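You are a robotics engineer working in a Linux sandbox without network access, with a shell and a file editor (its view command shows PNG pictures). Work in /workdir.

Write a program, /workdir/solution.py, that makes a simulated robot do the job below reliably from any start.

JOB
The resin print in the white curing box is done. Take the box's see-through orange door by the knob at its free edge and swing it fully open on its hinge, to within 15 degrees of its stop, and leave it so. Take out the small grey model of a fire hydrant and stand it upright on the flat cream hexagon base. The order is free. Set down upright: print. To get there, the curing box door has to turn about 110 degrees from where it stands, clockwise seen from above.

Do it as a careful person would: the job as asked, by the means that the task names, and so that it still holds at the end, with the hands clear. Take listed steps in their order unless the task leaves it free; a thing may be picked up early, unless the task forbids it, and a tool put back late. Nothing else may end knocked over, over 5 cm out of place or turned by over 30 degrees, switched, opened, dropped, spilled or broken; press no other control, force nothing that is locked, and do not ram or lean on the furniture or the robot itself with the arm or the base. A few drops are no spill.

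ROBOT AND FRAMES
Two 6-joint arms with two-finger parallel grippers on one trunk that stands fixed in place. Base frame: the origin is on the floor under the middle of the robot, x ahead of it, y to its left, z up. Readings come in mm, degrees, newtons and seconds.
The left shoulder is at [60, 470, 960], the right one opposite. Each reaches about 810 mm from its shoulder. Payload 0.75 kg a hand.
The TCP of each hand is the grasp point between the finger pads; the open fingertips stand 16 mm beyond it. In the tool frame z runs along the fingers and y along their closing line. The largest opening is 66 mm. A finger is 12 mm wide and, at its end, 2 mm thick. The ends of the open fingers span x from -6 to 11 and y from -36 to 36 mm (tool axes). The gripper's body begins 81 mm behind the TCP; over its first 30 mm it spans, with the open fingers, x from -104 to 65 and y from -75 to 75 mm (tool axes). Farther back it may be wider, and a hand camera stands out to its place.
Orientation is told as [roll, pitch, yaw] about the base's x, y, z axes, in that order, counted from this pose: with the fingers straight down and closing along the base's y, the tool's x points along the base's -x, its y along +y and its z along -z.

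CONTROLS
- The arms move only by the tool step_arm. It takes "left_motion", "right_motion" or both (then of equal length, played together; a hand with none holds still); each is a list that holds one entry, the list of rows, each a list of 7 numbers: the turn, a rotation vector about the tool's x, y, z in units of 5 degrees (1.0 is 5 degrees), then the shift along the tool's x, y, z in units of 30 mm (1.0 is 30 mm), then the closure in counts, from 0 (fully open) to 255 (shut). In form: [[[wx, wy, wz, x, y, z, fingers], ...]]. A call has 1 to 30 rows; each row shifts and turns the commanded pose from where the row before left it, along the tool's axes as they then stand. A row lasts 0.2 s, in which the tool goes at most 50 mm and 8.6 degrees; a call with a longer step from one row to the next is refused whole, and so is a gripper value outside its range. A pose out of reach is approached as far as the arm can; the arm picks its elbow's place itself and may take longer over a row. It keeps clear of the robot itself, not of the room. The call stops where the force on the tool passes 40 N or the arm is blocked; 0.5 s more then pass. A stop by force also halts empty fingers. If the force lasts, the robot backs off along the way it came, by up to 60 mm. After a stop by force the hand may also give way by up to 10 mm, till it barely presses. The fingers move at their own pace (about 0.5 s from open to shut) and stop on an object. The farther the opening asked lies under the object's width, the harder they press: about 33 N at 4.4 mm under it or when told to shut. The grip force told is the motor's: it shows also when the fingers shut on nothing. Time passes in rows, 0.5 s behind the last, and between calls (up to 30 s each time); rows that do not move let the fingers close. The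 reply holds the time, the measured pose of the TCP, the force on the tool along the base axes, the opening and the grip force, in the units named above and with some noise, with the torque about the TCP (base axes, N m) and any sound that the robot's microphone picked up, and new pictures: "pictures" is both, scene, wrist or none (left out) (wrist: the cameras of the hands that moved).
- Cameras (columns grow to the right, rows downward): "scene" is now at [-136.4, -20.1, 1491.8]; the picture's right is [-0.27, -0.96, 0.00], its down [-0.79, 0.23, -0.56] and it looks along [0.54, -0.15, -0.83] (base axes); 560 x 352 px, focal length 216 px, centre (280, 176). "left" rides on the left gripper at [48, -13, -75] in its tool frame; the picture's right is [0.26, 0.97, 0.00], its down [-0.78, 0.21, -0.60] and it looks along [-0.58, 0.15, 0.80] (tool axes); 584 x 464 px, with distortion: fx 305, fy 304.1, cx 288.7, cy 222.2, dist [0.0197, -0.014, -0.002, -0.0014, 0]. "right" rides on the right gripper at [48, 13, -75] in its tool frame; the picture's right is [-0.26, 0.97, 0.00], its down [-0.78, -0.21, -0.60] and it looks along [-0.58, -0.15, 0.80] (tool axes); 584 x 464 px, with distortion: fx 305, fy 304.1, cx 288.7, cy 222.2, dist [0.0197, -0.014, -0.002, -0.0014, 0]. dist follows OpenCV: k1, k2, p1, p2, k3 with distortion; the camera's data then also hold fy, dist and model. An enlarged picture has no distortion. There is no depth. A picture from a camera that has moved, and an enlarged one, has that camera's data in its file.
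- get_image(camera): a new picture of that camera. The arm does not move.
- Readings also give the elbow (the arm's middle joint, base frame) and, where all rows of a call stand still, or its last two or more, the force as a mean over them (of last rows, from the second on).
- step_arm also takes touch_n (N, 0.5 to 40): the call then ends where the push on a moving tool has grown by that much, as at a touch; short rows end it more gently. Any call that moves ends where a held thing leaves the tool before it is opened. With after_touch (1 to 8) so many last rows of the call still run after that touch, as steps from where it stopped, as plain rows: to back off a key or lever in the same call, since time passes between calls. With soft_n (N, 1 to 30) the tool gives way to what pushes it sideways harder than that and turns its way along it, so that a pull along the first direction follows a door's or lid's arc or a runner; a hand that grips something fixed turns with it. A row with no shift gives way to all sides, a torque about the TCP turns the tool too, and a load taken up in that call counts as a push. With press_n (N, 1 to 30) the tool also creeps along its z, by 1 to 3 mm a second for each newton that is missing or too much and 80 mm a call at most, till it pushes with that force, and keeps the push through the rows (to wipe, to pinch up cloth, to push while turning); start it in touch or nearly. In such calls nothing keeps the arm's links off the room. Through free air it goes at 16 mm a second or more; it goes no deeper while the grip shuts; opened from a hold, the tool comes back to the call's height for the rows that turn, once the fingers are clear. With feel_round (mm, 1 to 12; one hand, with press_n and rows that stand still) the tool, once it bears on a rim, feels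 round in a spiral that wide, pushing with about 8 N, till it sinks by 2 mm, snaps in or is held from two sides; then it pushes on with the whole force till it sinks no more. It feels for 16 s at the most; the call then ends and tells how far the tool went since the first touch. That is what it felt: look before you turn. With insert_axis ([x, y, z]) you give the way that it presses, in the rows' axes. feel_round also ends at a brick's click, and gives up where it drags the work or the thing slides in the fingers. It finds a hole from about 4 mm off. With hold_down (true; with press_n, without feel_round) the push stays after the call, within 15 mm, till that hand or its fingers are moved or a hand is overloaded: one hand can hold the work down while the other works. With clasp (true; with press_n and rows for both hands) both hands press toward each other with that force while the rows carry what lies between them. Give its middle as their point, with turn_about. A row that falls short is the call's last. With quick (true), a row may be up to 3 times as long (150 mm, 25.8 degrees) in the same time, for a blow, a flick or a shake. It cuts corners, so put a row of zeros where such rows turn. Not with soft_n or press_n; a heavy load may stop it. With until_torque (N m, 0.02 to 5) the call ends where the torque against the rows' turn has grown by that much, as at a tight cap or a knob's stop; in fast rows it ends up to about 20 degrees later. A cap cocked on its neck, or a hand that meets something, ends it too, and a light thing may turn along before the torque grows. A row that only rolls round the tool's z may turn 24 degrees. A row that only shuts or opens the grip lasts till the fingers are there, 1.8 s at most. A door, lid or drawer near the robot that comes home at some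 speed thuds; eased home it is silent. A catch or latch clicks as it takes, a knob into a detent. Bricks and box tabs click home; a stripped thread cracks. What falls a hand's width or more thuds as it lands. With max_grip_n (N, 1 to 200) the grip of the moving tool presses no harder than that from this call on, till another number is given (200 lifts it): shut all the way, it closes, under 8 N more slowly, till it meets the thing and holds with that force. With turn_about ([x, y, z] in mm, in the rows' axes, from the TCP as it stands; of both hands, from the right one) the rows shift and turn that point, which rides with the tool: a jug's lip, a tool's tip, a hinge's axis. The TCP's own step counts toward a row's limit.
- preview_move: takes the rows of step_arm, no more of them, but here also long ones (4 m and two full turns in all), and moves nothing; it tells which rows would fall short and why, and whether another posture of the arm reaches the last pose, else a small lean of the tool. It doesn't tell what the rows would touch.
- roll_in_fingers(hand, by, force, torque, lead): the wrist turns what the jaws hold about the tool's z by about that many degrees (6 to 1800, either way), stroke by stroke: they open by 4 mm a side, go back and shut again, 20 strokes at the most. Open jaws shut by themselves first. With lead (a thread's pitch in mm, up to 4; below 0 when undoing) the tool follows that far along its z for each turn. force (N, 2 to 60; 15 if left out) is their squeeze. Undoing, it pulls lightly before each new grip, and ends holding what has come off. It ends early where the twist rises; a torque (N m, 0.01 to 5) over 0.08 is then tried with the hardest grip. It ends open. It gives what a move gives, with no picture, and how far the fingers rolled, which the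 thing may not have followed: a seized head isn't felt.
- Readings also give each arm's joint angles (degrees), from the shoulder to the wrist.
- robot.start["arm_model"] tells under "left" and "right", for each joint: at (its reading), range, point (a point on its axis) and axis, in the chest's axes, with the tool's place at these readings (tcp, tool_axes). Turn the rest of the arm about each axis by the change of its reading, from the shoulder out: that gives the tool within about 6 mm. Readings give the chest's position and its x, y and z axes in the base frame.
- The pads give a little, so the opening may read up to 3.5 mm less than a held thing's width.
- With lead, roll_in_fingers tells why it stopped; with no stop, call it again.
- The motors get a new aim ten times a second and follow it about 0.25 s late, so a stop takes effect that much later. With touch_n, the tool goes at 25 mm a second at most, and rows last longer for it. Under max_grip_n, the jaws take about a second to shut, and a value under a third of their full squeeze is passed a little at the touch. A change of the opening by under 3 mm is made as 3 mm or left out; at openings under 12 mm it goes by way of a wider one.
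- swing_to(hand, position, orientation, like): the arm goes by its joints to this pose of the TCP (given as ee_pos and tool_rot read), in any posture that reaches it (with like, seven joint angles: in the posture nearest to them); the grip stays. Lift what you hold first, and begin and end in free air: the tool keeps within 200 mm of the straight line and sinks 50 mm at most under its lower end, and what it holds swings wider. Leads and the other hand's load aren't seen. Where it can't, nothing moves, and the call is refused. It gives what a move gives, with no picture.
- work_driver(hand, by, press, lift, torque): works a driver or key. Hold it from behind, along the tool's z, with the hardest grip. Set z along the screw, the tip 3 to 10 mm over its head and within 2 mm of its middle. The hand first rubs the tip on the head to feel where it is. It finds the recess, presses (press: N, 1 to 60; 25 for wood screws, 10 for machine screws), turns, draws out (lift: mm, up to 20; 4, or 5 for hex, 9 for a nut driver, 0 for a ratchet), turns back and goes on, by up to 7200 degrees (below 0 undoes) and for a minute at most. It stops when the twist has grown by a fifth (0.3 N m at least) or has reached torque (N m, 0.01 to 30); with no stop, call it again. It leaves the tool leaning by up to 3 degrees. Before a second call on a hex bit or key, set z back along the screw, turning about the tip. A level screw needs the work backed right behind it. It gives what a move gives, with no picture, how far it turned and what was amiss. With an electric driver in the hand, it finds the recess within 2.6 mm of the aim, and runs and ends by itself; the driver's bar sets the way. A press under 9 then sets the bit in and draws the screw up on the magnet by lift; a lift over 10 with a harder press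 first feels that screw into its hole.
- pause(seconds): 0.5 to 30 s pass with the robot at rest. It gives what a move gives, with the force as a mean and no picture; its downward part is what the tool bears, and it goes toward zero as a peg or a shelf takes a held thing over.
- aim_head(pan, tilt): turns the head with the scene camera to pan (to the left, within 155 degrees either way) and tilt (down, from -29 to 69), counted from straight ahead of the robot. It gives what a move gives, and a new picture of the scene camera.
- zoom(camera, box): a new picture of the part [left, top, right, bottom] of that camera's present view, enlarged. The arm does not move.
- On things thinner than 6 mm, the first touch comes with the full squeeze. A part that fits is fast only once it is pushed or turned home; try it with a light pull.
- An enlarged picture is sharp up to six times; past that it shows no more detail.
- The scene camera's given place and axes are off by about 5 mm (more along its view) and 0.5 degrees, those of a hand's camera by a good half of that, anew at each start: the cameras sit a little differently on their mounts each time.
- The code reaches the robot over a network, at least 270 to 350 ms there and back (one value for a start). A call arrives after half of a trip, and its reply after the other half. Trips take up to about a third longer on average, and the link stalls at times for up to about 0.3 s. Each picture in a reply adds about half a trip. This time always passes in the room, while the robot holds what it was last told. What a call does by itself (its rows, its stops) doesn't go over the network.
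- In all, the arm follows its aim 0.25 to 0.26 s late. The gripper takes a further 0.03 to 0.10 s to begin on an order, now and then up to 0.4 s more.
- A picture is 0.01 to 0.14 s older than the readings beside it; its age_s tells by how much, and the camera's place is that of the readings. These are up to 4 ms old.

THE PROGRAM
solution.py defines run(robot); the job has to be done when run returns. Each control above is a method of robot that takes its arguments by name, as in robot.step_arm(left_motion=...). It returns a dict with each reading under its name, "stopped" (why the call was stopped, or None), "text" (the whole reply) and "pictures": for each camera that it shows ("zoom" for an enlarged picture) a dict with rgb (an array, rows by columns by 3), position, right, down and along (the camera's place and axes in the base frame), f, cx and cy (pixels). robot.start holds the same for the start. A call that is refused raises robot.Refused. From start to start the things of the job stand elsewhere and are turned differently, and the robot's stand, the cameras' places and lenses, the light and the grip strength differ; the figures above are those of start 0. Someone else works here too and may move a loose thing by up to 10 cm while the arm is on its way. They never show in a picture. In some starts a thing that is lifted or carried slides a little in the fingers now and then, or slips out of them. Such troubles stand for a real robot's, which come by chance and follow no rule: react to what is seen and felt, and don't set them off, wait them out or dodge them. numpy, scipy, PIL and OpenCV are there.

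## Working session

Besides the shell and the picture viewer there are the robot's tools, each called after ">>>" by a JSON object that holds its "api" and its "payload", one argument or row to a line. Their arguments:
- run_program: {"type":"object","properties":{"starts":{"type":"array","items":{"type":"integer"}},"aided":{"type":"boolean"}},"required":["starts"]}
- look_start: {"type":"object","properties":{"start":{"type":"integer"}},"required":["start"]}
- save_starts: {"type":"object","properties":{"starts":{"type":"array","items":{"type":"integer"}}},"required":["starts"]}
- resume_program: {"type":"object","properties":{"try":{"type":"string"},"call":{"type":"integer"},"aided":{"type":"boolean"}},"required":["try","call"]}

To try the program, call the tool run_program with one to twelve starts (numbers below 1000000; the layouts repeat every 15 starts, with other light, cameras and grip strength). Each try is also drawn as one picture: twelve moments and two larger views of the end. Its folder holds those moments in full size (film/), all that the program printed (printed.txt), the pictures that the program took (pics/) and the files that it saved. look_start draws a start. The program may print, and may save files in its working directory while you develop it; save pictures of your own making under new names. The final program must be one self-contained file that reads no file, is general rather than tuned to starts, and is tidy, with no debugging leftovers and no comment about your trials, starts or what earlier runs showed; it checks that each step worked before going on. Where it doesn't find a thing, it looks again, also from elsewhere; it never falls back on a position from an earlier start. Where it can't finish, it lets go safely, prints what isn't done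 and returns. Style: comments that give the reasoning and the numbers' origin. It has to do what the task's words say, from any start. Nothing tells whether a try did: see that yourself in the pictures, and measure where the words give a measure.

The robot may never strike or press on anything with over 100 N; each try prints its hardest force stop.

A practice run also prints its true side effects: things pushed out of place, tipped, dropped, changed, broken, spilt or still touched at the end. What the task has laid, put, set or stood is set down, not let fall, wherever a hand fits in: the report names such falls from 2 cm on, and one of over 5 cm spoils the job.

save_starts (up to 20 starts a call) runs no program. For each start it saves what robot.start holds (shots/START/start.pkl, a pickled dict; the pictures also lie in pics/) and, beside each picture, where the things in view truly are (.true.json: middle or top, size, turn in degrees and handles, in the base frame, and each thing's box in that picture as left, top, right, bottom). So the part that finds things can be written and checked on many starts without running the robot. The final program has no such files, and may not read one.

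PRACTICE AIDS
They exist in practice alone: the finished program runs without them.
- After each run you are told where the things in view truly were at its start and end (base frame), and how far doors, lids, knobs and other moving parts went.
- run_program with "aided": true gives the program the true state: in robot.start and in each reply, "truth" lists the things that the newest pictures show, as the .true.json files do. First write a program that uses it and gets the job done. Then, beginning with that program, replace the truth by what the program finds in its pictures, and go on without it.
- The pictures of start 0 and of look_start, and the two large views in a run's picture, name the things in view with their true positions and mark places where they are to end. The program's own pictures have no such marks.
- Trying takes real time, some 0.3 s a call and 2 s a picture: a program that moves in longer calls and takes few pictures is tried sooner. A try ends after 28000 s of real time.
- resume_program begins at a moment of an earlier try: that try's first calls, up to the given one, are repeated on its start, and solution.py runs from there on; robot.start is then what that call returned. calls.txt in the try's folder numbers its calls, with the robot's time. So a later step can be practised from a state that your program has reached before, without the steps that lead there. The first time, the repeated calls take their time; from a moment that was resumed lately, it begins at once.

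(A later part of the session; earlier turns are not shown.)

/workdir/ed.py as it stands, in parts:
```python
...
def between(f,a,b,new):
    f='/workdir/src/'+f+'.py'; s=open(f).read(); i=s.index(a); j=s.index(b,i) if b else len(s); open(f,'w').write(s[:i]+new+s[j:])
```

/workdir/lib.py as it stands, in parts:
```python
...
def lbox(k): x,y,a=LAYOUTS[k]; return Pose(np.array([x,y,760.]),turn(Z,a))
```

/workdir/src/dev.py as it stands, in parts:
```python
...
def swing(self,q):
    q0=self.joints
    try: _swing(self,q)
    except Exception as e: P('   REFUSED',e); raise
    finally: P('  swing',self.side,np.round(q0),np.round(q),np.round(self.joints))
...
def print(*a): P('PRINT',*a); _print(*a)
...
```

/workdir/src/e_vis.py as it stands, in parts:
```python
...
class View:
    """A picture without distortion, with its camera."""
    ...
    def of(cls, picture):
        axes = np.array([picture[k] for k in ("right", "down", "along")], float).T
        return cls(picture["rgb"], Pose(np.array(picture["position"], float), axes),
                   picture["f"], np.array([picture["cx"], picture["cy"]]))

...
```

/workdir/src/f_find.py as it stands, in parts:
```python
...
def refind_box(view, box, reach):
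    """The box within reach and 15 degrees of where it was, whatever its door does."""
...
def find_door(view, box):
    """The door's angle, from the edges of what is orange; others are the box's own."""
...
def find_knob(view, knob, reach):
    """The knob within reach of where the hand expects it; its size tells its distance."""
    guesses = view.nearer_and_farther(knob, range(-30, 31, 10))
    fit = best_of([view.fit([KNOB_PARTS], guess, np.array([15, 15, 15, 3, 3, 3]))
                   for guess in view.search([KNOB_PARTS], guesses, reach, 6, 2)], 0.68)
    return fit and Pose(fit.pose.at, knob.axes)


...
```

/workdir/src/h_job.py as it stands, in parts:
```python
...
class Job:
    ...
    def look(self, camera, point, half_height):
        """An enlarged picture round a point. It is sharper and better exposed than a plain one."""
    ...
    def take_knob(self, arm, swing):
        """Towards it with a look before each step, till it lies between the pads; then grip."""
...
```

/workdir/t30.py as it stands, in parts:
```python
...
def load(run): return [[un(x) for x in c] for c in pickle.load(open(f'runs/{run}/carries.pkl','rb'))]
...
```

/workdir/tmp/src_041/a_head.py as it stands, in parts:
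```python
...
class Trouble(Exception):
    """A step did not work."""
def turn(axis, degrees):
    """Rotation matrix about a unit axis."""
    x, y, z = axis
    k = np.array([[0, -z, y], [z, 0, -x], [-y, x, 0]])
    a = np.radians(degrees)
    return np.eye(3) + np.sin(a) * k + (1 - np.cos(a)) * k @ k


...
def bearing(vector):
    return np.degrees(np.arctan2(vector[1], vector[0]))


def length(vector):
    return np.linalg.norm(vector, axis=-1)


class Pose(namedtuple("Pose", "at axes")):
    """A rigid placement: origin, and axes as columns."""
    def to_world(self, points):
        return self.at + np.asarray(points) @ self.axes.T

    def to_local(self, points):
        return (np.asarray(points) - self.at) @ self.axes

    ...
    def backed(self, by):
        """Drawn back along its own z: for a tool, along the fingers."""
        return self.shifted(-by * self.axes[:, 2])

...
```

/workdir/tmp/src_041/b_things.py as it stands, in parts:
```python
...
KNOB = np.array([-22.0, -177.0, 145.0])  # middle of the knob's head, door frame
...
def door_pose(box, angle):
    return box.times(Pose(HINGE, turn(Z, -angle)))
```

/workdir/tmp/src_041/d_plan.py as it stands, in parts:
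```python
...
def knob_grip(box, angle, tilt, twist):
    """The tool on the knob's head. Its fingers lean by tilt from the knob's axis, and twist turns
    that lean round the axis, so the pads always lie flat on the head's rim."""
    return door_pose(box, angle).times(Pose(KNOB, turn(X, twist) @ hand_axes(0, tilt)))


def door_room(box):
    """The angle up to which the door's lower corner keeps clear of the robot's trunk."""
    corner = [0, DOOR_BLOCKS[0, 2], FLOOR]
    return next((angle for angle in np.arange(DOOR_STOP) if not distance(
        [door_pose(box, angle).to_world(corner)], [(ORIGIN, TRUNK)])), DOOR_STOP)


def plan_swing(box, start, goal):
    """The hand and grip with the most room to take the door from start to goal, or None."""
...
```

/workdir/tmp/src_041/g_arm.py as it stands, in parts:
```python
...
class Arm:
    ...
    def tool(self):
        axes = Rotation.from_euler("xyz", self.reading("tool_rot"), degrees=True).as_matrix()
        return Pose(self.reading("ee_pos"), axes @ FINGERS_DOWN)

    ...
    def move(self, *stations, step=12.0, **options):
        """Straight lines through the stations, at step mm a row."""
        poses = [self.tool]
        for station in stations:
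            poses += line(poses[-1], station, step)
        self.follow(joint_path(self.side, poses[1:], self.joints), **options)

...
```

```bash
cd /workdir && cat src/g_arm.py; ls runs/042_start79 runs/042_start79/pics | head -120
```

```text
# ---------------------------------------------------------------------------------------------
# Moving.
# ---------------------------------------------------------------------------------------------
STRETCHED = 48  # an elbow angle; the arm is straight at 11
FAST = 44  # a row's length in free air: under the 50 mm and, at 5.5 mm each, 8.6 degrees allowed


def usual_lag(q):
    """Reading less command of each joint after rising (row 0) and after falling (row 1). The
    shoulder's friction and sag grow with the arm's reach; all were measured in free moves."""
    reach = length((forward("right", q)[1] - SHOULDER["right"])[:2])
    return np.array([[-0.2, 0.0015 * reach - 0.9, -0.15, -0.25, -0.1, -0.25],
                     [0.2, 0.0065 * reach - 0.8, 0.8, 0.25, 0.4, 0.25]])


def unhurried(path):
    """The path without its first joints, in steps that the arm can take: 10 degrees of the
    forearm's roll, and on a stretched arm, where friction reads as 30 N or more and speed adds
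    to it, 1.5 degrees of the elbow."""
    for a, b in zip(path, path[1:]):
        elbow = abs(b[2] - a[2]) / 1.5 if min(a[2], b[2]) < STRETCHED else 0
        yield from np.linspace(a, b, int(max(elbow, abs(b[3] - a[3]) / 10)) + 2)[1:]


class Arm:
    """One arm. Friction leaves each joint behind its command, on the side that it came from, by
    up to 3 degrees (3 cm at the tool). That lag is added to the commands and learnt further from
    every free move, which brings the reading to within about 3 mm."""

    def __init__(self, robot, side):
        self.robot, self.side, self.reply = robot, side, robot.start
        self.command = self.tool
        self.closure = 0
        self.extra_lag = np.zeros((2, 6))

    def reading(self, name):
        return np.array(self.reply[f"{self.side}_{name}"], float)

    @property
    def tool(self):
        axes = Rotation.from_euler("xyz", self.reading("tool_rot"), degrees=True).as_matrix()
        return Pose(self.reading("ee_pos"), axes @ FINGERS_DOWN)

    @property
    def joints(self):
        told = np.delete(self.reading("joint angles"), 2) * JOINT_SIGNS[self.side]
        return joint_path(self.side, [self.tool], told)[0]

    @property
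    def lag(self):
        """Reading less command of each joint, cut to what friction and sag can account for."""
        lag = self.joints - joint_path(self.side, [self.command], self.joints)[0]
        limit = np.array([1.5, 4, 3, 0.7, 0.7, 0.7])
        return np.clip(lag, -limit, limit)

    @property
    def holds(self):
        """Knob and print are at least 20 mm wide, and the pads give by 3.5."""
        return bool(self.closure) and self.reading("opening") > 14

    def play(self, rows):
        motion = [np.array(rows, float).tolist()]
        self.reply = self.robot.step_arm(**{f"{self.side}_motion": motion})

    def follow(self, path, row=25.0, free=True, trust=1.0, resumptions=3):
        """Go through these joints in rows of at most so many mm. Free: it touches nothing.
        Trust is the share of a change in lag that is allowed for."""
        q, first_lag, recent = self.joints, self.lag, np.zeros(6)
        commands, aims, lag = [self.command], [q], first_lag
        for goal in unhurried([q, *path]):
            # A joint that is to move by under 0.2 degrees gets only a part of its lag.
            share = np.minimum(np.abs(goal - q) / 0.2, 1)
            expected = usual_lag(goal) + self.extra_lag
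            full_lag = trust * np.where(goal > q, *expected) + (1 - trust) * first_lag
            lag = lag + share * (full_lag - lag)
            commands += line(commands[-1], forward(self.side, goal - lag)[0], row)
            aims += [goal] * (len(commands) - len(aims))
            recent, q = 0.7 * recent + goal - q, goal
        rows = [[*(turn_of(a.axes.T @ b.axes) / 5), *(a.to_local(b.at) / 30), self.closure]
                for a, b in zip(commands, commands[1:] + commands[-1:])]
        for done in range(0, len(rows), 30):  # a call takes 30 rows
            self.play(rows[done:done + 30])
            self.command = commands[min(done + 30, len(commands) - 1)]
            reached = np.argmin(length((np.array(aims) - self.joints) * [1, 1, 1, 0.1, 1, 0.1]))
            if self.reply["stopped"]:
                # After a stop the motors just bear the arm's weight where it is.
                self.command = forward(self.side, self.joints - expected.mean(0))[0]
                # Drawing in a stretched arm, friction alone can trip the force stop; and a thing
                # that has only slid in the fingers is still held.
                slid = "left the tool" in self.reply["stopped"] and self.holds
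                if resumptions and (slid or self.joints[2] < min(STRETCHED, q[2] + 2)):
                    return self.follow(aims[reached:], row, free, trust, resumptions - 1)
                raise Trouble(f"the {self.side} arm {self.reply['stopped']}")
            if "out of reach" in self.reply["text"]:  # such a row ends the call
                self.command = commands[reached]
                if length(forward(self.side, q)[0].at - self.tool.at) > 10:
                    raise Trouble(f"the {self.side} arm fell short")
                return
        if free and trust == 1 and q[2] > STRETCHED:
            self.extra_lag += 0.5 * (self.lag - expected) * [recent > 0.4, recent < -0.4]

    def move(self, *stations, step=12.0, **options):
        """Straight lines through the stations, at step mm a row."""
        poses = [self.tool]
        for station in stations:
            poses += line(poses[-1], station, step)
        self.follow(joint_path(self.side, poses[1:], self.joints), **options)

    def settle(self, pose, within=3.0):
        """A move that is made once more if it ends too far off."""
        self.move(pose, step=8.0)
        if length(self.tool.at - pose.at) > within:
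            self.move(pose, step=8.0)

    def creep_up(self, pose):
        """A small rise, which the shoulder's lag could make threefold: approached from below."""
        for _ in range(6):
            self.move(pose, trust=0.55)
            if self.tool.at[2] > pose.at[2] - 2:
                return

    def grip(self, closure):
        """Shut (255) or open (0) the fingers; gives their opening."""
        self.closure = closure
        self.play([[0, 0, 0, 0, 0, 0, closure]] * 2)
        return float(self.reading("opening"))

    def park(self, things=()):
        """Clear of the things, then up, then home."""
        if np.abs(self.joints - parked(self.side, self.joints)).max() < 3:
            return
        path = way_clear(self.side, self.joints, things)
        high = raised(self.side, path[-1])
        home = parked(self.side, high)
        self.follow(path + joint_line(path[-1], high) + joint_line(high, home, 4), row=FAST)

    def swing(self, q):
        """By the joints: the only way to bend the wrist over to its other side."""
        pose = forward(self.side, q)[0]
        angles = Rotation.from_matrix(pose.axes @ FINGERS_DOWN).as_euler("xyz", degrees=True)
        self.reply = self.robot.swing_to(
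            hand=self.side, position=pose.at.tolist(), orientation=angles.tolist(),
            like=np.insert(q * JOINT_SIGNS[self.side], 2, 0).tolist())
        self.command = pose

    def set_out(self, q, things):
        """From the parked posture to q, the way that it would leave. The wrist is set first, far
        from everything, because swing_to takes a way of its own."""
        path = way_clear(self.side, q, things)[::-1]
        home, high = parked(self.side, path[0]), raised(self.side, path[0])
        try:
            self.swing(home)
        except self.robot.Refused:  # too wide a way; on a straight wrist the rolls make none
            for bent in (self.joints, home):
                self.swing(np.r_[bent[:4], np.copysign(WRIST_BEND, bent[4]), bent[5]])
            self.swing(home)
        if np.abs(self.joints - home).max() > 15:
            raise Trouble(f"the {self.side} arm did not take the planned posture")
        down = joint_line(home, high, 4) + joint_line(high, path[0])
        self.follow(down + path[1:] + [q], row=FAST)

    def go(self, q, things):
        """To q the short way if that is free, else by way of the parked posture."""
        path = joint_line(self.joints, q)
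        if joint_room(path) > -3 and clearance(self.side, path[::2], things) > 20:
            self.follow(path, row=30)
        else:
            self.park(things)
            self.set_out(q, things)
runs/042_start79:
calls.txt
film
film.png
pics
printed.txt
solution.py

runs/042_start79/pics:
000_left.json
000_left.png
000_right.json
000_right.png
000_scene.json
000_scene.png
004_scene.json
004_scene.png
005_zoom.json
005_zoom.png
006_zoom.json
006_zoom.png
011_zoom.json
011_zoom.png
013_zoom.json
013_zoom.png
016_zoom.json
016_zoom.png
028_zoom.json
028_zoom.png
034_zoom.json
034_zoom.png
036_zoom.json
036_zoom.png
039_zoom.json
039_zoom.png
041_zoom.json
041_zoom.png
054_zoom.json
054_zoom.png
060_zoom.json
060_zoom.png
062_zoom.json
062_zoom.png
065_zoom.json
065_zoom.png
067_zoom.json
067_zoom.png
077_zoom.json
077_zoom.png
083_zoom.json
083_zoom.png
085_zoom.json
085_zoom.png
087_zoom.json
087_zoom.png
089_zoom.json
089_zoom.png
099_zoom.json
099_zoom.png
104_zoom.json
104_zoom.png
107_zoom.json
107_zoom.png
109_zoom.json
109_zoom.png
111_zoom.json
111_zoom.png
121_zoom.json
121_zoom.png
126_zoom.json
126_zoom.png
128_zoom.json
128_zoom.png
130_zoom.json
130_zoom.png
132_zoom.json
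132_zoom.png
142_zoom.json
142_zoom.png
143_scene.json
143_scene.png
144_zoom.json
144_zoom.png
145_zoom.json
145_zoom.png
146_zoom.json
146_zoom.png
150_zoom.json
150_zoom.png
156_zoom.json
156_zoom.png
158_zoom.json
158_zoom.png
160_zoom.json
160_zoom.png
162_zoom.json
162_zoom.png
164_zoom.json
164_zoom.png
166_zoom.json
166_zoom.png
169_zoom.json
169_zoom.png
173_zoom.json
173_zoom.png
176_zoom.json
176_zoom.png
177_zoom.json
177_zoom.png
181_zoom.json
181_zoom.png
182_zoom.json
182_zoom.png
192_zoom.json
192_zoom.png
193_scene.json
193_scene.png
194_zoom.json
194_zoom.png
195_zoom.json
```

```bash
cd /workdir && cat src/c_kin.py | sed -n 1,182p; head -c 600 runs/042_start79/pics/054_zoom.json; echo; sed -n 40,80p runs/042_start79/calls.txt | cut -c1-260
```

```text
# ---------------------------------------------------------------------------------------------
# The arm's kinematics, from robot.start["arm_model"]. Joints: waist, shoulder, elbow, forearm
# roll, wrist pitch, wrist roll, all counted as on the right arm.
# ---------------------------------------------------------------------------------------------
SHOULDER = {"left": np.array([60.0, 470.0, 960.0]), "right": np.array([60.0, -470.0, 960.0])}
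JOINT_SIGNS = {"left": np.array([-1, 1, 1, -1, 1, -1]), "right": np.ones(6)}
UPPER_ARM, UPPER_ARM_LEAN, FOREARM, HAND = 305.85, 11.23, 300.0, 199.7
FINGERS_AHEAD = np.array([[0.0, 0, 1], [0, 1, 0], [-1, 0, 0]])  # tool axes, pointing along x
FINGERS_DOWN = np.diag([-1.0, 1, -1])  # tool axes at a reading of [0, 0, 0]
# Plans keep 6 to 10 degrees inside the joints' ranges, which leaves room to correct by sight. The
# elbow stays well bent: on a stretched arm friction alone reads nearly as a 40 N force stop.
JOINTS_LOW = np.array([-165, -95, 38, -165, -96, -165])
JOINTS_HIGH = np.array([165, 64, 168, 165, 117, 165])
WRIST_BEND = 6  # a straighter wrist has to spin its forearm for small turns of the hand
PINCH = -4  # how far a plan may go past these limits where nothing else serves
TRAVEL_HEIGHT = 1270  # a wrist this high keeps the hand, 216 mm long, over a box on a table


def hand_axes(heading, tilt, roll=0.0):
    """Fingers point along heading and tilt down; at roll 0 the hand's camera is underneath."""
    return turn(Z, heading) @ turn(Y, tilt) @ FINGERS_AHEAD @ turn(Z, roll)


def forward(side, q):
    """The tool's pose, the wrist and the elbow."""
    plane = turn(Z, q[0])
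    elbow = SHOULDER[side] + plane @ turn(Y, q[1] + UPPER_ARM_LEAN) @ Z * UPPER_ARM
    forearm = plane @ turn(Y, q[1] + q[2] - 90)
    wrist = elbow + forearm[:, 0] * FOREARM
    axes = forearm @ turn(X, q[3]) @ turn(Y, q[4]) @ turn(X, q[5]) @ FINGERS_AHEAD
    return Pose(wrist + axes[:, 2] * HAND, axes), wrist, elbow


def arm_joints(side, point, beyond=FOREARM):
    """Waist, shoulder and elbow for a point so far beyond the elbow, as a rule the wrist. Out of
    reach, the arm is stretched."""
    w = point - SHOULDER[side]
    d = length(w)
    rise = np.degrees(np.arcsin(w[2] / d))
    upper, fore = (np.degrees(np.arccos(np.clip((a * a + d * d - b * b) / (2 * a * d), -1, 1)))
                   for a, b in ((UPPER_ARM, beyond), (beyond, UPPER_ARM)))
    return np.array([bearing(w), 90 - rise - upper - UPPER_ARM_LEAN, upper + fore + UPPER_ARM_LEAN])


def postures(side, pose):
    """The two sets of joints for a pose: with the wrist bent one way and the other."""
    arm = arm_joints(side, pose.at - pose.axes[:, 2] * HAND)
    m = (turn(Z, arm[0]) @ turn(Y, arm[1] + arm[2] - 90)).T @ pose.axes @ FINGERS_AHEAD.T
    a, b, c = np.degrees([np.arctan2(m[1, 0], -m[2, 0]), np.arccos(np.clip(m[0, 0], -1, 1)),
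                          np.arctan2(m[0, 1], m[0, 2])])
    return np.r_[arm, a, b, c], np.r_[arm, wrap(a + 180), -b, wrap(c + 180)]


def joint_path(side, poses, q):
    """Joints along the poses, going on from q. Like the arm itself, it keeps the wrist bent the
    same way and makes no jump: the rolls may leave their range."""
    path = []
    for pose in poses:
        q = q + wrap(postures(side, pose)[int(q[4] < 0)] - q)
        path.append(q)
    return path


def line(a, b, step=10.0):
    """Poses on the straight way from a to b, without a; a degree counts as 5.5 mm."""
    spin = turn_of(a.axes.T @ b.axes)
    n = int(max(length(b.at - a.at), 5.5 * length(spin)) / step) + 1
    return [Pose(a.at + (b.at - a.at) * k / n, a.axes @ turn_by(spin * k / n))
            for k in range(1, n + 1)]


def joint_line(a, b, step=2.5):
    """The same between two sets of joints; 2.5 degrees are about 25 mm on a long arm."""
    return list(np.linspace(a, b, int(np.abs(b - a).max() / step) + 2)[1:])


def raised(side, q):
    """The same joints with the wrist lifted to travel height, drawn in as far as that needs."""
    out = forward(side, q)[1] - SHOULDER[side]
    out[:2] *= min(1.0, 450 / length(out[:2]))
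    out[2] = TRAVEL_HEIGHT - SHOULDER[side][2]
    return np.r_[arm_joints(side, SHOULDER[side] + out), q[3:]]


def parked(side, q):
    """The same wrist joints with the arm drawn in before its shoulder, out of the head's view."""
    wrist = np.array([280.0, SHOULDER[side][1], TRAVEL_HEIGHT])
    return np.r_[arm_joints(side, wrist), q[3:]]


def joint_room(path):
    """Degrees left to the nearest planning limit along a path. The elbow counts half, as it turns
    twice as far as the shoulder when the arm stretches; a wrist too straight counts more."""
    q = np.array(path)
    bend = np.abs(q[:, 4]).min() - WRIST_BEND
    over_low = (q - JOINTS_LOW) / [1, 1, 2, 1, 1, 1]
    return min(over_low.min(), (JOINTS_HIGH - q).min(), bend, 1.5 * bend)


# ---------------------------------------------------------------------------------------------
# Clearance between the arm and the things.
# ---------------------------------------------------------------------------------------------
def block_points(block, spacing=10.0):
    """Points on the faces of a block."""
    ends = np.reshape(block, (3, 2))
    sides = [np.linspace(a, b, int(np.ceil((b - a) / spacing)) + 1) for a, b in ends]
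    points = np.array(list(itertools.product(*sides)))
    return points[(points[..., None] == ends).any((1, 2))]


# The open hand in the tool's frame, measured in side views of it. The fingers' ends are kept
# apart, as they have to come close to what they take.
HAND_POINTS = np.concatenate([block_points(block) for block in (
    (-27, 27, 38, 62, -72, -42), (-27, 27, -62, -38, -72, -42),  # roots of the fingers
    (-17, 17, 35, 48, -42, -20), (-17, 17, -48, -35, -42, -20),  # their middles
    (-20, 20, -75, 75, -96, -72),  # rail
    (20, 65, -25, 25, -92, -68),  # hand camera
    (-36, 27, -28, 28, -128, -96),  # motor
    (-85, -36, -22, 22, -134, -104), (-108, -85, -22, 22, -120, -94))])  # mount on the far side
FINGER_ENDS = np.concatenate([block_points((-6, 11, y, y, -10, 16)) for y in (-36, 36)])
# The link before the wrist roll, from the wrist on. Its motor stands out on one side, and whether
# that side is under the box's roof depends on the roll.
LINK_POINTS = np.concatenate([block_points(block) for block in (
    (-25, 20, -27, 27, -15, 72), (-44, 12, -15, 15, 40, 72))])
# At ten places from the wrist to the elbow, and eight more on to the shoulder.
ARM_RADII = np.array([30, 40] + [45] * 8 + [25] * 8)
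# The slab that the arms stand on, and the post that bears the head, with 2 cm to spare.
TRUNK = np.array([(-400, 180, -700, 700, 0, 835), (-250, -100, -60, 60, 0, 1600)])
ORIGIN = Pose(np.zeros(3), np.eye(3))


def obstacles(box, angle, base=None):
    """(frame, blocks) of all that the arm could meet: table, trunk, box, door and base."""
    table = np.array([(-2000, 2000, -2000, 2000, -50, 0)])
    things = [(ORIGIN.shifted(box.at), table), (ORIGIN, TRUNK), (box, BOX_BLOCKS),
              (door_pose(box, angle), DOOR_BLOCKS)]
    return things + ([(base, BASE_BLOCKS)] if base else [])


def distance(points, things, radii=0.0):
    """From the nearest of the points, or of balls round them, to the nearest block."""
    nearest = np.inf
    for frame, blocks in things:
        p = frame.to_local(points)[:, None]
        outside = np.maximum(np.maximum(blocks[:, 0::2] - p, p - blocks[:, 1::2]), 0)
        nearest = min(nearest, (length(outside).min(1) - radii).min())
    return nearest


def clearance(side, path, things, with_ends=True):
    """The least distance of hand and arm from the things along a path of joints."""
    points = np.r_[HAND_POINTS, FINGER_ENDS] if with_ends else HAND_POINTS
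    hand, arm = [], []
    for q in path:
        tool, wrist, elbow = forward(side, q)
        link = Pose(wrist, tool.axes @ turn(Z, -q[5]))
        hand += [tool.to_world(points), link.to_world(LINK_POINTS)]
        arm += [np.linspace(wrist, elbow, 10), np.linspace(elbow, SHOULDER[side], 10)[1:-1]]
    return min(distance(np.concatenate(hand), things),
               distance(np.concatenate(arm), things, np.tile(ARM_RADII, len(path))))


def way_up(side, q):
    """Sparse joints from q to the parked posture, for checking the way that Arm.park takes."""
    high = raised(side, q)
    return joint_line(q, high) + joint_line(high, parked(side, q), 8)


def way_clear(side, q, things):
    """The shortest retreat from q after which the way up is free, else the one with most room:
    back along the fingers, or at last level towards the shoulder."""
    tool, options = forward(side, q)[0], []
    ends = [tool.backed(back).shifted(up * Z) for back, up in (
        (0, 0), (50, 0), (100, 0), (50, 100), (100, 100), (150, 0), (150, 100))]
    for end in ends + [tool.shifted(turn(Z, q[0]) @ [-120, 0, 0])]:
        path = joint_path(side, line(tool, end, 20), q)
        if joint_room(path) > min(joint_room([q]), 0) - 5:
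            options.append((clearance(side, path[3:] + way_up(side, path[-1]), things), path))
            if options[-1][0] > 25:
                break
    return max(options[::-1], key=lambda option: option[0])[1]
{"position": [-122.3, 0.1, 1508.1], "right": [0.0011, -1.0, 0.0], "down": [-0.6941, -0.0008, -0.7199], "along": [0.7199, 0.0008, -0.6941], "f": 619.1, "cx": 305.0, "cy": 123.6, "age_s": 0.084}
40 93.7 s step_arm
41 94.0 s zoom
42 101.3 s swing_to
43 108.1 s step_arm
44 110.8 s step_arm
45 111.1 s zoom
46 113.8 s step_arm
47 114.1 s zoom
48 116.0 s step_arm
49 116.4 s zoom
50 117.9 s step_arm
51 118.2 s zoom
52 119.8 s step_arm
53 121.5 s step_arm
54 123.8 s step_arm
55 125.5 s step_arm
56 127.7 s step_arm
57 134.7 s step_arm
58 137.8 s step_arm
59 138.2 s zoom
60 144.6 s swing_to
61 151.5 s step_arm
62 154.1 s step_arm
63 154.5 s zoom
64 157.2 s step_arm
65 157.6 s zoom
66 159.5 s step_arm
67 159.9 s zoom
68 161.5 s step_arm
69 161.8 s zoom
70 163.4 s step_arm
71 165.0 s step_arm
72 167.3 s step_arm
73 169.0 s step_arm
74 171.2 s step_arm
75 178.2 s step_arm
76 181.2 s step_arm
77 181.5 s zoom
78 188.3 s swing_to
79 195.2 s step_arm
80 197.8 s step_arm
```

```bash
cd /workdir && sed -n 1,110p src/e_vis.py; ls runs | tail -8
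```

```text
# ---------------------------------------------------------------------------------------------
# Seeing. A shape is a list of layers, a layer a list of convex parts, a part an array of points.
# Each layer adds the outline of its parts taken together.
# ---------------------------------------------------------------------------------------------
def lathe(profile, corners=32):
    """A part turned about z from (radius, height) pairs."""
    a = np.arange(corners) * 2 * np.pi / corners
    return np.concatenate([np.c_[r * np.cos(a), r * np.sin(a), np.full(corners, z)]
                           for r, z in profile])


def cuboid(*block):
    return np.array(list(itertools.product(*np.reshape(block, (3, 2)))), float)


# The box's outline: of its lid, with the walls, and with the foot. Its edges are rounded.
BOX_TOP = cuboid(-99, 99, -99, 99, BOX_HEIGHT - 1, BOX_HEIGHT - 1)
BOX_SHAPE = [[cuboid(-99, 99, -99, 99, low, BOX_HEIGHT - 1)] for low in (CEILING + 1, FLOOR, 6)]
# The knob's frame has the door's axes and stands in the middle of its head.
KNOB_PARTS = [lathe(profile) @ turn(Y, -90).T for profile in (
    [(9.5, -5), (11, -3.5), (11, 3.5), (9.5, 5)], [(5, -18), (5, -3)])]
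DOOR_SHAPE = [[cuboid(*DOOR_BLOCKS[0])], [part + KNOB for part in KNOB_PARTS]]
BASE_TOP = lathe([(BASE_RADIUS - 1, BASE_HEIGHT)], 6)
BASE_SIDES = lathe([(BASE_RADIUS, 0), (BASE_RADIUS, BASE_HEIGHT - 1)], 6)
BASE_SHAPE = [[BASE_TOP], [np.r_[BASE_SIDES, BASE_TOP]]]
# The chamber's frame has the box's axes and stands in the middle of the turntable's top.
CHAMBER_SHAPE = [[lathe([(PLATE_RADIUS, 0)], 64)],
                 [cuboid(-98, 92, -92, 92, FLOOR - PLATE, FLOOR - PLATE)]]
PRINT_PARTS = [lathe(profile) for profile in PRINT_PROFILES]
PRINT_POINTS = np.concatenate(PRINT_PARTS)
PRINT_SHAPE = [PRINT_PARTS, PRINT_PARTS[2:]]
# Between the fingers it is seen nearly from above, where nut and dome tell most of its lean.
# This shape's frame stands where the fingers hold it.
HELD_SHAPE = [[GRIP.to_local(part) for part in layer]
              for layer in PRINT_SHAPE + [PRINT_PARTS[3:], PRINT_PARTS[4:], [lathe([(3, 57)])]]]
SOLE_SHAPE = [HELD_SHAPE[0], HELD_SHAPE[0][:1]]  # seen from its foot, which then hides the head


def hand_parts(opening, held):
    """The two fingers, and the print if they hold it, in the tool's frame."""
    finger = np.r_[cuboid(-6, 9, 0, 3, 15, 15), cuboid(-20, 20, 3, 22, -45, -45)] + opening / 2 * Y
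    return [finger, finger * [1, -1, 1]] + ([held.to_world(PRINT_POINTS)] if held else [])


def peaks(image, count):
    """(value, pixel) of its highest peaks above 0."""
    rows, columns = np.nonzero((image == cv2.dilate(image, np.ones((15, 15)))) & (image > 0))
    values = image[rows, columns]
    return [(values[k], np.array([columns[k], rows[k]])) for k in np.argsort(-values)[:count]]


Fit = namedtuple("Fit", "pose quality")  # quality: the share of the outline that lies on edges


class View:
    """A picture without distortion, with its camera."""

    def __init__(self, rgb, camera, f, centre, valid=None):
        """Edges count only where the mask valid is 1."""
        self.rgb, self.camera, self.f, self.centre = rgb, camera, f, centre
        self.size = np.array(rgb.shape[1::-1])
        self.valid = np.ones(rgb.shape[:2], np.uint8) if valid is None else valid
        # The root evens out edges in shade and in light; blurring takes out the grain.
        tone = np.sqrt(cv2.GaussianBlur(rgb / np.float32(255), (0, 0), 1.2) + 0.01)
        gx, gy = (cv2.Sobel(tone, cv2.CV_32F, *order) * self.valid[..., None] / 8
                  for order in ((1, 0), (0, 1)))
        self.xx, self.xy, self.yy = (gx * gx).sum(2), (gx * gy).sum(2), (gy * gy).sum(2)

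    @classmethod
    def of(cls, picture):
        axes = np.array([picture[k] for k in ("right", "down", "along")], float).T
        return cls(picture["rgb"], Pose(np.array(picture["position"], float), axes),
                   picture["f"], np.array([picture["cx"], picture["cy"]]))

    def project(self, points):
        p = self.camera.to_local(points)
        return self.centre + self.f * p[..., :2] / np.maximum(p[..., 2:], 1.0)

    def shows(self, points):
        pixels = self.project(points)
        return ((pixels > 0) & (pixels < self.size)).all(-1)

    def pixel_size(self, point):
        """The millimetres that a pixel spans at a point."""
        return self.camera.to_local(point)[2] / self.f

    @staticmethod
    def sample(image, pixels):
        return map_coordinates(image, [pixels[..., 1] - 0.5, pixels[..., 0] - 0.5], order=1)

    def colour(self, points, percentile=50):
        """The colour at these points, as a rule the median."""
        pixels = self.project(points)
        return np.array([np.percentile(self.sample(self.rgb[..., c] * 1.0, pixels), percentile)
                         for c in range(3)])

    def plan(self, middle, half_width, pixel):
        """The level plane through middle, as a camera far above would see it."""
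        n, far = int(2 * half_width / pixel), 1e6
        row, column = (np.mgrid[:n, :n] + 0.5 - n / 2) * pixel
        source = self.project(middle + column[..., None] * X - row[..., None] * Y) - 0.5
        rgb, valid = (cv2.remap(image, source.astype(np.float32), None, cv2.INTER_LINEAR)
                      for image in (self.rgb, self.valid))
        return View(rgb, Pose(middle + far * Z, turn(X, 180)), far / pixel, np.full(2, n / 2),
                    cv2.erode(valid, np.ones((7, 7))))  # the picture's border is no edge

    def in_grey(self, levels):
        """The same view of other brightnesses, given from 0 to 1."""
        grey = np.dstack([255 * levels] * 3).astype(np.uint8)
042_start84
042_start85
042_start86
042_start87
042_start89
043_start268
043_start79
043_start82
```

```bash
cd /workdir && cat > t50.py <<'E'
exec(open('lib.py').read())
import json
from PIL import Image
def pic(path):
    d=json.load(open(path+'.json')); d['rgb']=np.array(Image.open(path+'.png').convert('RGB')); return View.of(d)
box=lbox(4)
for f in sorted(glob.glob('runs/042_start79/pics/*_zoom.json')):
    v=pic(f[:-5])
    if v.camera.at[2]<1450: continue
    b=refind_box(v,box,30)
    if b is None: print(f,'none'); continue
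    box=b
    print(f[-14:],b.at,round(bearing(b.axes[:,0]),1),find_door(v,b),Q[:2],'room',door_room(b))
print(door_room(lbox(4)))
for a in (95,100,105,110): print(a,door_pose(lbox(4),a).to_world([0,-205,57]))
E
python t50.py; grep -n "swing\|find_door\|refind_box\|  l #\|TRUE" runs/043_start79/dev.txt | head -60; cat runs/042_start79/printed.txt
```

```text
/005_zoom.json [498.3  91.1 767.4] 45.1 -2.7199270324773113 [0.55, 0.55] room 104.0
/006_zoom.json [499.2  91.4 766.5] 45.1 -2.6400949124306794 [0.52, 0.51] room 105.0
/028_zoom.json [497.2  91.  767.8] 45.0 53.97752916208589 [0.52, 0.46] room 103.0
/054_zoom.json [497.1  91.2 767.6] 44.9 97.6158705176989 [0.73, 0.65] room 103.0
/077_zoom.json [497.1  91.5 767.8] 44.7 92.29210556705294 [0.7, 0.63] room 103.0
/099_zoom.json [497.3  91.9 767.5] 44.5 91.91141277228087 [0.7, 0.69] room 103.0
/121_zoom.json [497.2  92.2 767.6] 44.4 93.30744368075916 [0.73, 0.72] room 103.0
/142_zoom.json [496.7  92.5 767.9] 44.2 91.23106023106723 [0.7, 0.7] room 102.0
/144_zoom.json [496.5  92.4 768.3] 44.2 91.57025847358025 [0.6, 0.59] room 102.0
runs/042_start79/pics/145_zoom.json none
runs/042_start79/pics/146_zoom.json none
/192_zoom.json [496.7  92.3 767.9] 44.3 91.06838740039781 [0.73, 0.65] room 102.0
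/194_zoom.json [496.4  92.3 768.4] 44.2 91.52184840638711 [0.6, 0.59] room 102.0
runs/042_start79/pics/195_zoom.json none
runs/042_start79/pics/196_zoom.json none
110.0
95 [208.4 -51.3 817. ]
100 [197.5 -37.1 817. ]
105 [187.9 -22.  817. ]
110 [179.7  -6.2 817. ]
1:   TRUE curing box [509.0, 84.0, 877.0] [  0.   0. 117.] tilt 0 yaw 45.0
2:  l #1 t=4.6 [ 289.9  473.4 1070.2] err [ 0.4  3.5 -0.3] [-1.2 -0.1  0.1] F [12 -1  7] q [  2 -26 114  -1  90 -51] op 66.1
5:[1] refind_box [0.75, 0.74, 0.74] [499.3  91.4 766.5] moved [ 1.2  0.3 -1.1] [0.  0.  0.1]
6:[1] find_door [0.52, 0.51, 0.43] -2.6312383284257397
7:plan_swing Swing(side='right', tilt=40, twist=45, goal=52, joints= 0.9
8:  swing right [ -1. -26. 113.   0.  99.  49.] [  0. -26. 114. -88. -41. 114.] [  0. -26. 114. -88. -41. 113.]
20:   TRUE hydrant prin [472.0, 51.0, 851.0] [-49.5   2.8  91. ] tilt 0 yaw 45.0
21:[5] refind_box [0.8, 0.8, 0.8] [496.8  90.9 768. ] moved [-2.5 -0.5  1.5] [ 0.   0.  -0.1]
22:[5] find_door [0.5, 0.49, 0.45] 53.37960856726249
23:plan_swing Swing(side='left', tilt=30, twist=0, goal=np.float64(103.0), joints= 0.9
24:  swing left [  2. -26. 114.  -1.  90. -51.] [   0.  -26.  114.   64.   72. -103.] [   0.  -26.  114.   63.   72. -103.]
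25:  l #24 t=63.0 [243.1 -75.  944.2] err [-2.5  0.5 -3.8] [ 0.2  0.1 -0.3] F [-1 -3  6] q [ -89   40   71   64   71 -104] op 66.1
27:  l #26 t=66.0 [293.7 -85.9 909.5] err [-8.7 -2.7 -5. ] [ 0.5  0.1 -0.9] F [-4 20  3] q [ -83   46   67   66   66 -103] op 66.1
29:  l #28 t=68.3 [321.2 -88.2 901.6] err [-4.  -2.1 -2.1] [ 0.   0.3 -0.4] F [-5 21  3] q [ -80   48   65   66   64 -102] op 66.1
31:  l #30 t=70.2 [326.5 -88.9 904.6] err [-1.6 -1.6  0.2] [ 0.   0.2 -0.5] F [-6 21  4] q [ -80   48   64   66   63 -101] op 66.1
33:  l #32 t=72.1 [333.5 -91.2 903.5] err [-1.  -2.1 -1. ] [-0.2 -0.1 -0.1] F [-5 22  3] q [ -79   49   62   66   63 -101] op 66.1
34:  l #34 t=76.0 [284.6 -74.2 904.3] err [-2.2 -3.7  0.8] [-0.   0.  -0.8] F [  2 -20  -5] q [ -82   36   88   78   47 -109] op 18.7
35:  l #35 t=78.2 [243.7 -45.  905. ] err [-1.7 -4.   0.7] [-0.1  0.1 -0.5] F [  1 -16  -5] q [ -82   25  107   98   34 -122] op 18.7
36:  l #36 t=80.5 [212.3  -3.9 905.9] err [-1.4 -4.1  0.9] [-0.2 -0.4 -0.5] F [  1 -15  -5] q [ -79   15  124  134   26 -147] op 18.7
37:  l #38 t=84.4 [181.5  49.4 935.4] err [ 0.7 -0.3 -3.3] [0.3 0.3 0.2] F [  2 -14  -8] q [ -84    2  135  121   25 -137] op 65.9
38:  l #40 t=93.9 [ 461.2  555.1 1300.8] err [ 3.7 -0.1 -2.7] [-0.2  0.5  0.1] F [12 -4  6] q [   0  -26  113  106   27 -124] op 65.9
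39:[10] refind_box [0.82, 0.82, 0.81] [496.7  90.9 768. ] moved [-0.1  0.  -0. ] [0. 0. 0.]
40:[10] find_door [0.73, 0.7, 0.62] 99.20939817803344
45:  swing right [  0. -26. 114.  91. -52.   3.] [  0. -26. 114. -98.  22. -69.] [  0. -26. 114. -97.  22. -70.]
51:  swing right [  0. -26. 113. -97.  22. -71.] [  0. -26. 114. 134. -15.  45.] [  0. -26. 114. 135. -15.  43.]
67:   TRUE hydrant prin [476.0, 48.0, 852.0] [-49.5  -2.8  92. ] tilt 0 yaw 45.0
69:   TRUE hydrant prin [476.0, 47.0, 851.0] [-50.2  -3.5  91. ] tilt 1 yaw 45.0
71:   TRUE hydrant prin [475.0, 48.0, 856.0] [-50.2  -2.1  96. ] tilt 0 yaw 45.0
73:   TRUE hydrant prin [408.0, -25.0, 858.0] [-149.2   -6.4   98. ] tilt 2 yaw 44.0
77:   TRUE hydrant prin [608.0, -215.0, 818.0] [-142.1 -282.1   58. ] tilt 6 yaw -22.0
81:   TRUE hydrant prin [674.0, -259.0, 834.0] [-126.6 -359.9   74. ] tilt 3 yaw -22.0
83:   TRUE hydrant prin [675.0, -259.0, 824.0] [-125.9 -360.6   64. ] tilt 3 yaw -22.0
87:   TRUE hydrant prin [668.0, -269.0, 821.0] [-137.9 -362.7   61. ] tilt 3 yaw -22.0
89:   TRUE hydrant prin [667.0, -271.0, 806.0] [-140.  -363.5   46. ] tilt 3 yaw -22.0
94:   TRUE hydrant prin [669.0, -270.0, 802.0] [-137.9 -364.2   42. ] tilt 0 yaw -22.0
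97:[26] refind_box [0.81, 0.81, 0.81] [497.   91.1 767.9] moved [ 0.4  0.1 -0. ] [ 0.   0.  -0.1]
98:[26] find_door [0.74, 0.73, 0.69] 99.1084264007326
Not done: the door is open by only about 91 degrees.
The print stands on the base.
```

```bash
cd /workdir && cat > t51.py <<'E'
exec(open('lib.py').read())
import json
from PIL import Image
def pic(path):
    d=json.load(open(path+'.json')); d['rgb']=np.array(Image.open(path+'.png').convert('RGB')); return View.of(d)
box=Pose(np.array([497.1,91.2,767.6]),turn(Z,44.9))
for ang,ns in ((54,(34,36,39,41)),(97.6,(60,62,65,67)),(92.3,(83,85,87,89)),(91.9,(104,107,109,111)),(93.3,(126,128,130,132))):
    sw=plan_swing(box,ang,103); print(ang,sw)
    k0=knob=Pose(knob_grip(box,ang,30,0).at,door_pose(box,ang).axes)
    print('  expected',k0.at)
    for n in ns:
        v=pic(f'runs/042_start79/pics/{n:03d}_zoom')
        k=find_knob(v,knob,60)
        print('  ',n,'cam',v.camera.at,k and (k.at,k0.to_local(k.at)),Q[:2])
        knob=k or knob
E
python t51.py; ls runs/042_start79/film
```

```text
54 Swing(side='left', tilt=30, twist=0, goal=103, joints=array([ -88.5,   39.3,   71.5,   64.2,   71. , -103.6]))
  expected [303.8 -83.4 912.6]
   34 cam [151.8 -73.  938.7] (array([323.7, -86.1, 901.9]), array([ 20.1,   0.4, -10.7])) [0.95, 0.91]
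   36 cam [203.9 -83.4 904.7] (array([324.8, -86. , 903.8]), array([21.1,  0.7, -8.8])) [0.98, 0.98]
   39 cam [231.5 -87.7 898. ] (array([329.4, -87.8, 904.5]), array([26. , -0.3, -8.1])) [0.97, 0.97]
   41 cam [237.9 -89.1 899.7] (array([337. , -89.6, 904.5]), array([33.7, -0.9, -8.1])) [1.0, 1.0]
97.6 Swing(side='left', tilt=30, twist=30, goal=103, joints=array([-99.7,  11.8, 123.2,  88.7,  53.5, -94.7]))
  expected [199.4  -1.8 912.6]
   60 cam [ 85.4 100.6 933.4] (array([220.3, -11.8, 904.7]), array([20.6, 10.5, -7.9])) [1.0, 1.0]
   62 cam [140.6  67.  903.9] (array([220.8, -12.9, 906.7]), array([21.7, 10.4, -5.9])) [1.0, 1.0]
   65 cam [160.2  51.6 895.8] (array([225.6, -21.1, 907.3]), array([31.1,  9.2, -5.3])) [1.0, 1.0]
   67 cam [164.5  44.9 895.6] (array([231.1, -29. , 907.2]), array([40.8,  8.7, -5.4])) [1.0, 1.0]
92.3 Swing(side='left', tilt=30, twist=30, goal=103, joints=array([-99.4,  16.4, 115.8,  83.5,  57.3, -91.6]))
  expected [208.4 -15.7 912.6]
   83 cam [ 85.3  76.6 933.6] (array([229.2, -23.8, 904.3]), array([20.1,  9.8, -8.3])) [1.0, 1.0]
   85 cam [143.8  46.6 905.5] (array([229.2, -24.7, 906.3]), array([20.8,  9.2, -6.3])) [1.0, 1.0]
   87 cam [163.1  33.8 895.8] (array([234.9, -31.9, 907.1]), array([29.9,  8.6, -5.5])) [1.0, 1.0]
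   89 cam [168.6  26.8 897.5] (array([241.8, -40.7, 907.3]), array([41. ,  7.7, -5.3])) [1.0, 1.0]
91.9 Swing(side='left', tilt=30, twist=30, goal=103, joints=array([-99.3,  16.8, 115.2,  83.2,  57.6, -91.3]))
  expected [209.1 -16.7 912.6]
   104 cam [ 86.9  78.5 932.1] (array([229.5, -23.9, 904.2]), array([19.1, 10. , -8.4])) [1.0, 0.99]
   107 cam [142.6  46.  904.4] (array([230. , -24.6, 906.3]), array([20. ,  9.9, -6.3])) [1.0, 0.73]
   109 cam [162.7  35.3 895.7] (array([234.2, -30.4, 907. ]), array([27.1,  9.1, -5.6])) [1.0, 1.0]
   111 cam [167.4  29.2 896.5] (array([240.4, -37.6, 907.2]), array([36.6,  8.7, -5.4])) [1.0, 1.0]
93.3 Swing(side='left', tilt=30, twist=30, goal=103, joints=array([-99.5,  15.6, 117.2,  84.5,  56.6, -92.1]))
  expected [206.6 -13.1 912.6]
   126 cam [ 85.8  84.  930.7] (array([225.8, -18.3, 904.4]), array([16.7, 10.9, -8.2])) [0.99, 0.99]
   128 cam [141.8  51.7 905.2] (array([226.5, -19.3, 906.2]), array([17.8, 10.8, -6.4])) [0.99, 0.69]
   130 cam [161.2  38.6 895.7] (array([232.5, -27.6, 907.2]), array([28. ,  9.8, -5.4])) [1.0, 1.0]
   132 cam [167.   32.4 896.5] (array([238.9, -36.1, 907.1]), array([38.6,  9. , -5.5])) [1.0, 0.81]
00_0s.png
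01_17s.png
02_41s.png
03_61s.png
04_91s.png
05_114s.png
06_154s.png
07_188s.png
08_239s.png
09_268s.png
10_336s.png
11_367s.png
```

View /workdir/runs/042_start79/film.png

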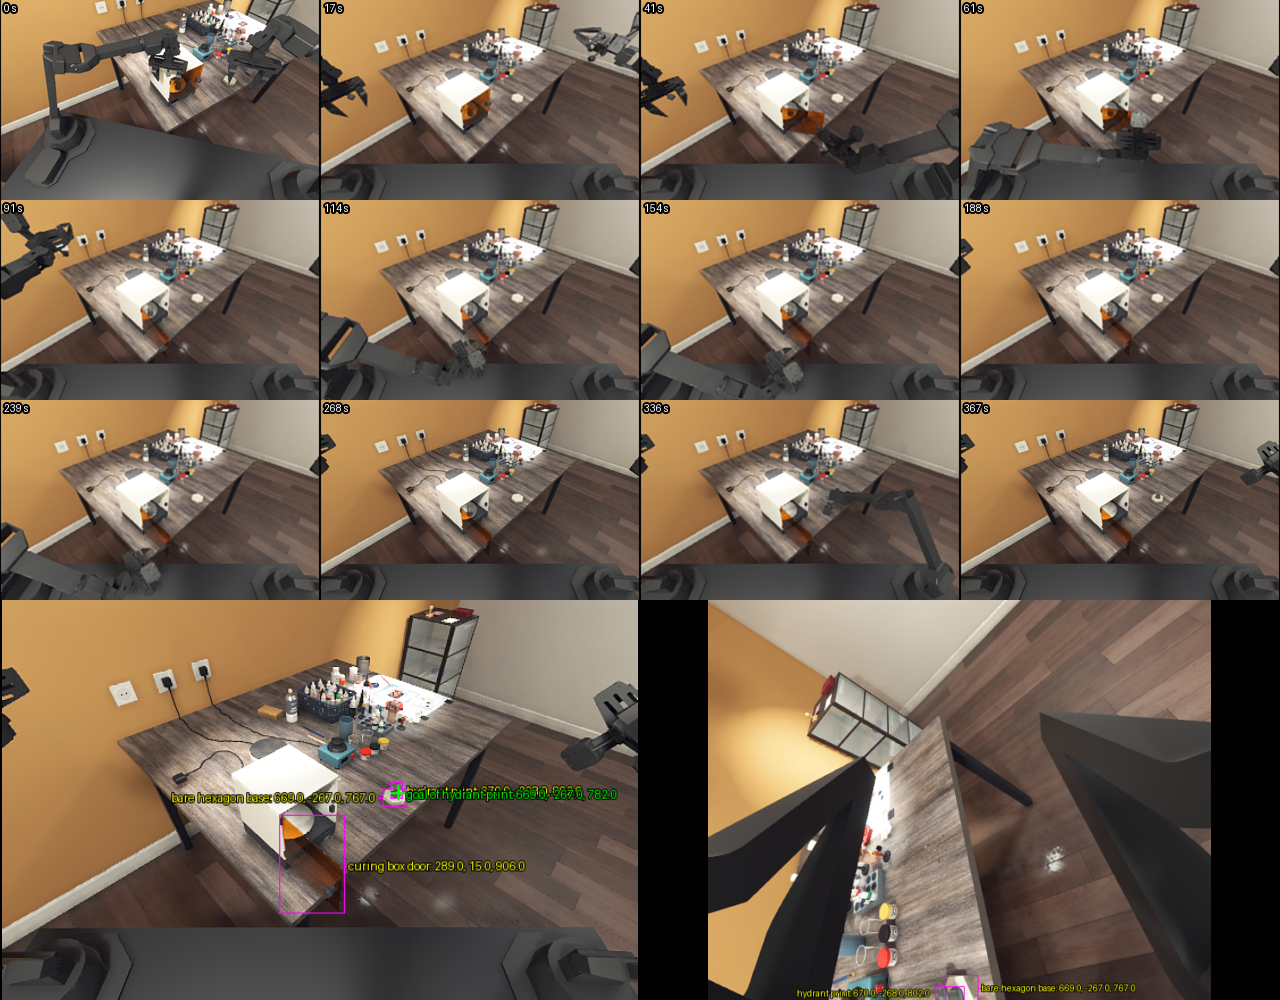

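```bash
cd /workdir && cat > t52.py <<'E'
exec(open('lib.py').read())
rows={0:[],1:[]}
for f in sorted(glob.glob('runs/03[0-9]_*/log.pkl')+glob.glob('runs/04[0-9]_*/log.pkl')+glob.glob('runs/02[5-9]_*/log.pkl')):
    try: L=pickle.load(open(f,'rb'))
    except Exception as e: continue
    seq=[];seqs=[]
    for e in L:
        c=[c for c in e['calls'] if c[0]=='find_knob']
        if c:
            if c[0][2]: seq.append(Pose(c[0][2][1],c[0][2][2]))
        elif seq: seqs.append(seq); seq=[]
    for i,s in enumerate(seqs):
        if len(s)>2: rows[min(i,1)].append([round(float(s[1].to_local(k.at)[0]),1) for k in [s[0]]+s[2:]])
for k in rows:
    print(k,len(rows[k])); print(rows[k])
E
python t52.py
```

```text
0 41
[[-3.6, 1.2], [-3.5, 0.4], [-3.7, 1.1], [0.3, -0.8], [-1.9, 2.9, 1.5], [-1.9, -0.3], [-3.4, -2.1], [-2.1, -0.1], [-3.5, 0.8], [-0.4, -0.1], [-0.5, -0.7], [-3.6, -0.4], [-0.3, -0.2], [-0.8, -0.4], [-1.9, 1.7, 1.3], [-0.8, -0.2], [-0.2, 0.6], [-3.4, -0.1], [-3.5, -0.1], [-3.3, 1.0], [-1.9, 1.3, 1.8], [-3.4, 1.0], [-0.1, -0.6], [-3.2, -0.5], [0.1, 0.2], [-2.0, 2.9, 1.8], [-3.8, 0.7], [-3.5, -0.5], [0.4, 0.3], [-1.2, 4.5, 2.0], [-0.6, 1.1, -0.3], [-1.7, 3.1, 1.7], [-3.5, 1.0], [-0.2, -0.1], [0.4, -0.4], [-0.5, -0.6], [-1.4, 2.4, 1.5], [0.1, 1.4], [-1.2, 0.4], [-1.8, 1.1], [-3.1, -0.3, -0.5]]
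1 49
[[-4.0, 0.9], [-3.1, 0.8], [-3.8, 0.7], [-3.4, 0.8], [-3.6, 1.3], [-3.4, 1.0], [-2.9, 1.2], [-3.4, 1.1], [-3.5, 0.5], [-3.1, 2.2], [-1.5, 0.1], [-0.8, -0.4, 1.9], [1.8, -1.5], [-0.8, -1.3], [1.8, -1.6], [-2.7, 2.7], [0.4, -0.1], [-0.3, -0.2], [2.2, -0.3, -0.4], [0.2, -0.2], [-0.9, -0.3], [-0.8, 1.0], [0.2, -0.1], [-0.5, -0.3], [-0.4, -0.6], [-3.2, 0.6], [-3.4, 0.4], [-0.4, -0.4, 2.0], [-2.9, 2.4], [4.8, -0.3], [1.2, -0.5, -0.1], [-1.7, -0.4, -0.4], [-0.6, -0.3, 1.9], [-3.2, 2.6, 2.0], [-1.4, -0.9, -0.6], [-2.1, -0.1, -0.4], [-1.6, 0.0], [-1.0, 4.0, 9.9], [0.1, 0.6], [-0.7, -0.2, 1.1], [-3.3, 2.4], [-1.1, 0.0, 0.2], [-2.7, 1.6, 2.7], [-1.0, 0.3], [-2.2, -0.3, -0.1], [-1.8, 2.4], [-0.8, 1.0, 2.2], [-1.3, 3.1, 9.6], [-2.2, -0.9, 0.2]]
```

```bash
cd /workdir && cat > /tmp/e.py <<'E'
import sys; sys.path.insert(0,'/workdir'); from ed import *
between('h_job','    def take_knob(self, arm, swing):','        if not 14 < arm.grip(255)','''    def take_knob(self, arm, swing):
        """Towards it with a look before each step, till it lies between the pads; then grip. The
        fingertips come within 2 mm of the door. If they push it, the knob is not chased."""
        grip = knob_grip(self.box, self.angle, swing.tilt, swing.twist)
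        knob = Pose(grip.at, door_pose(self.box, self.angle).axes)
        for step, back in enumerate((25, 0, 0, 0)):
            knob = (find_knob(self.look(arm.side, knob.at, 55), knob, 40)
                    or find_knob(self.look(arm.side, knob.at, 90), knob, 70))
            if knob is None:
                raise Trouble("the hand does not see the knob")
            if step < 2:
                untouched = knob
            pushed = max(untouched.to_local(knob.at)[0], 0)
            aim = Pose(knob.to_world(-pushed * X), grip.axes)
            if length(aim.at - arm.tool.at) < 4:
                break
            arm.move(aim.backed(back))
        self.angle -= np.degrees(pushed / length(KNOB[:2]))
''')
E
python /tmp/e.py; sed -n '/def take_knob/,/def swing_door/p' src/h_job.py; sh b.sh dev
```

```text
    def take_knob(self, arm, swing):
        """Towards it with a look before each step, till it lies between the pads; then grip. The
        fingertips come within 2 mm of the door. If they push it, the knob is not chased."""
        grip = knob_grip(self.box, self.angle, swing.tilt, swing.twist)
        knob = Pose(grip.at, door_pose(self.box, self.angle).axes)
        for step, back in enumerate((25, 0, 0, 0)):
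            knob = (find_knob(self.look(arm.side, knob.at, 55), knob, 40)
                    or find_knob(self.look(arm.side, knob.at, 90), knob, 70))
            if knob is None:
                raise Trouble("the hand does not see the knob")
            if step < 2:
                untouched = knob
            pushed = max(untouched.to_local(knob.at)[0], 0)
            aim = Pose(knob.to_world(-pushed * X), grip.axes)
            if length(aim.at - arm.tool.at) < 4:
                break
            arm.move(aim.backed(back))
        self.angle -= np.degrees(pushed / length(KNOB[:2]))
        if not 14 < arm.grip(255) < 25:  # the head is 22 mm wide, and the pads give by 3.5
            raise Trouble("the fingers missed the knob")

    def swing_door(self, arm, swing):
1756 lines
```

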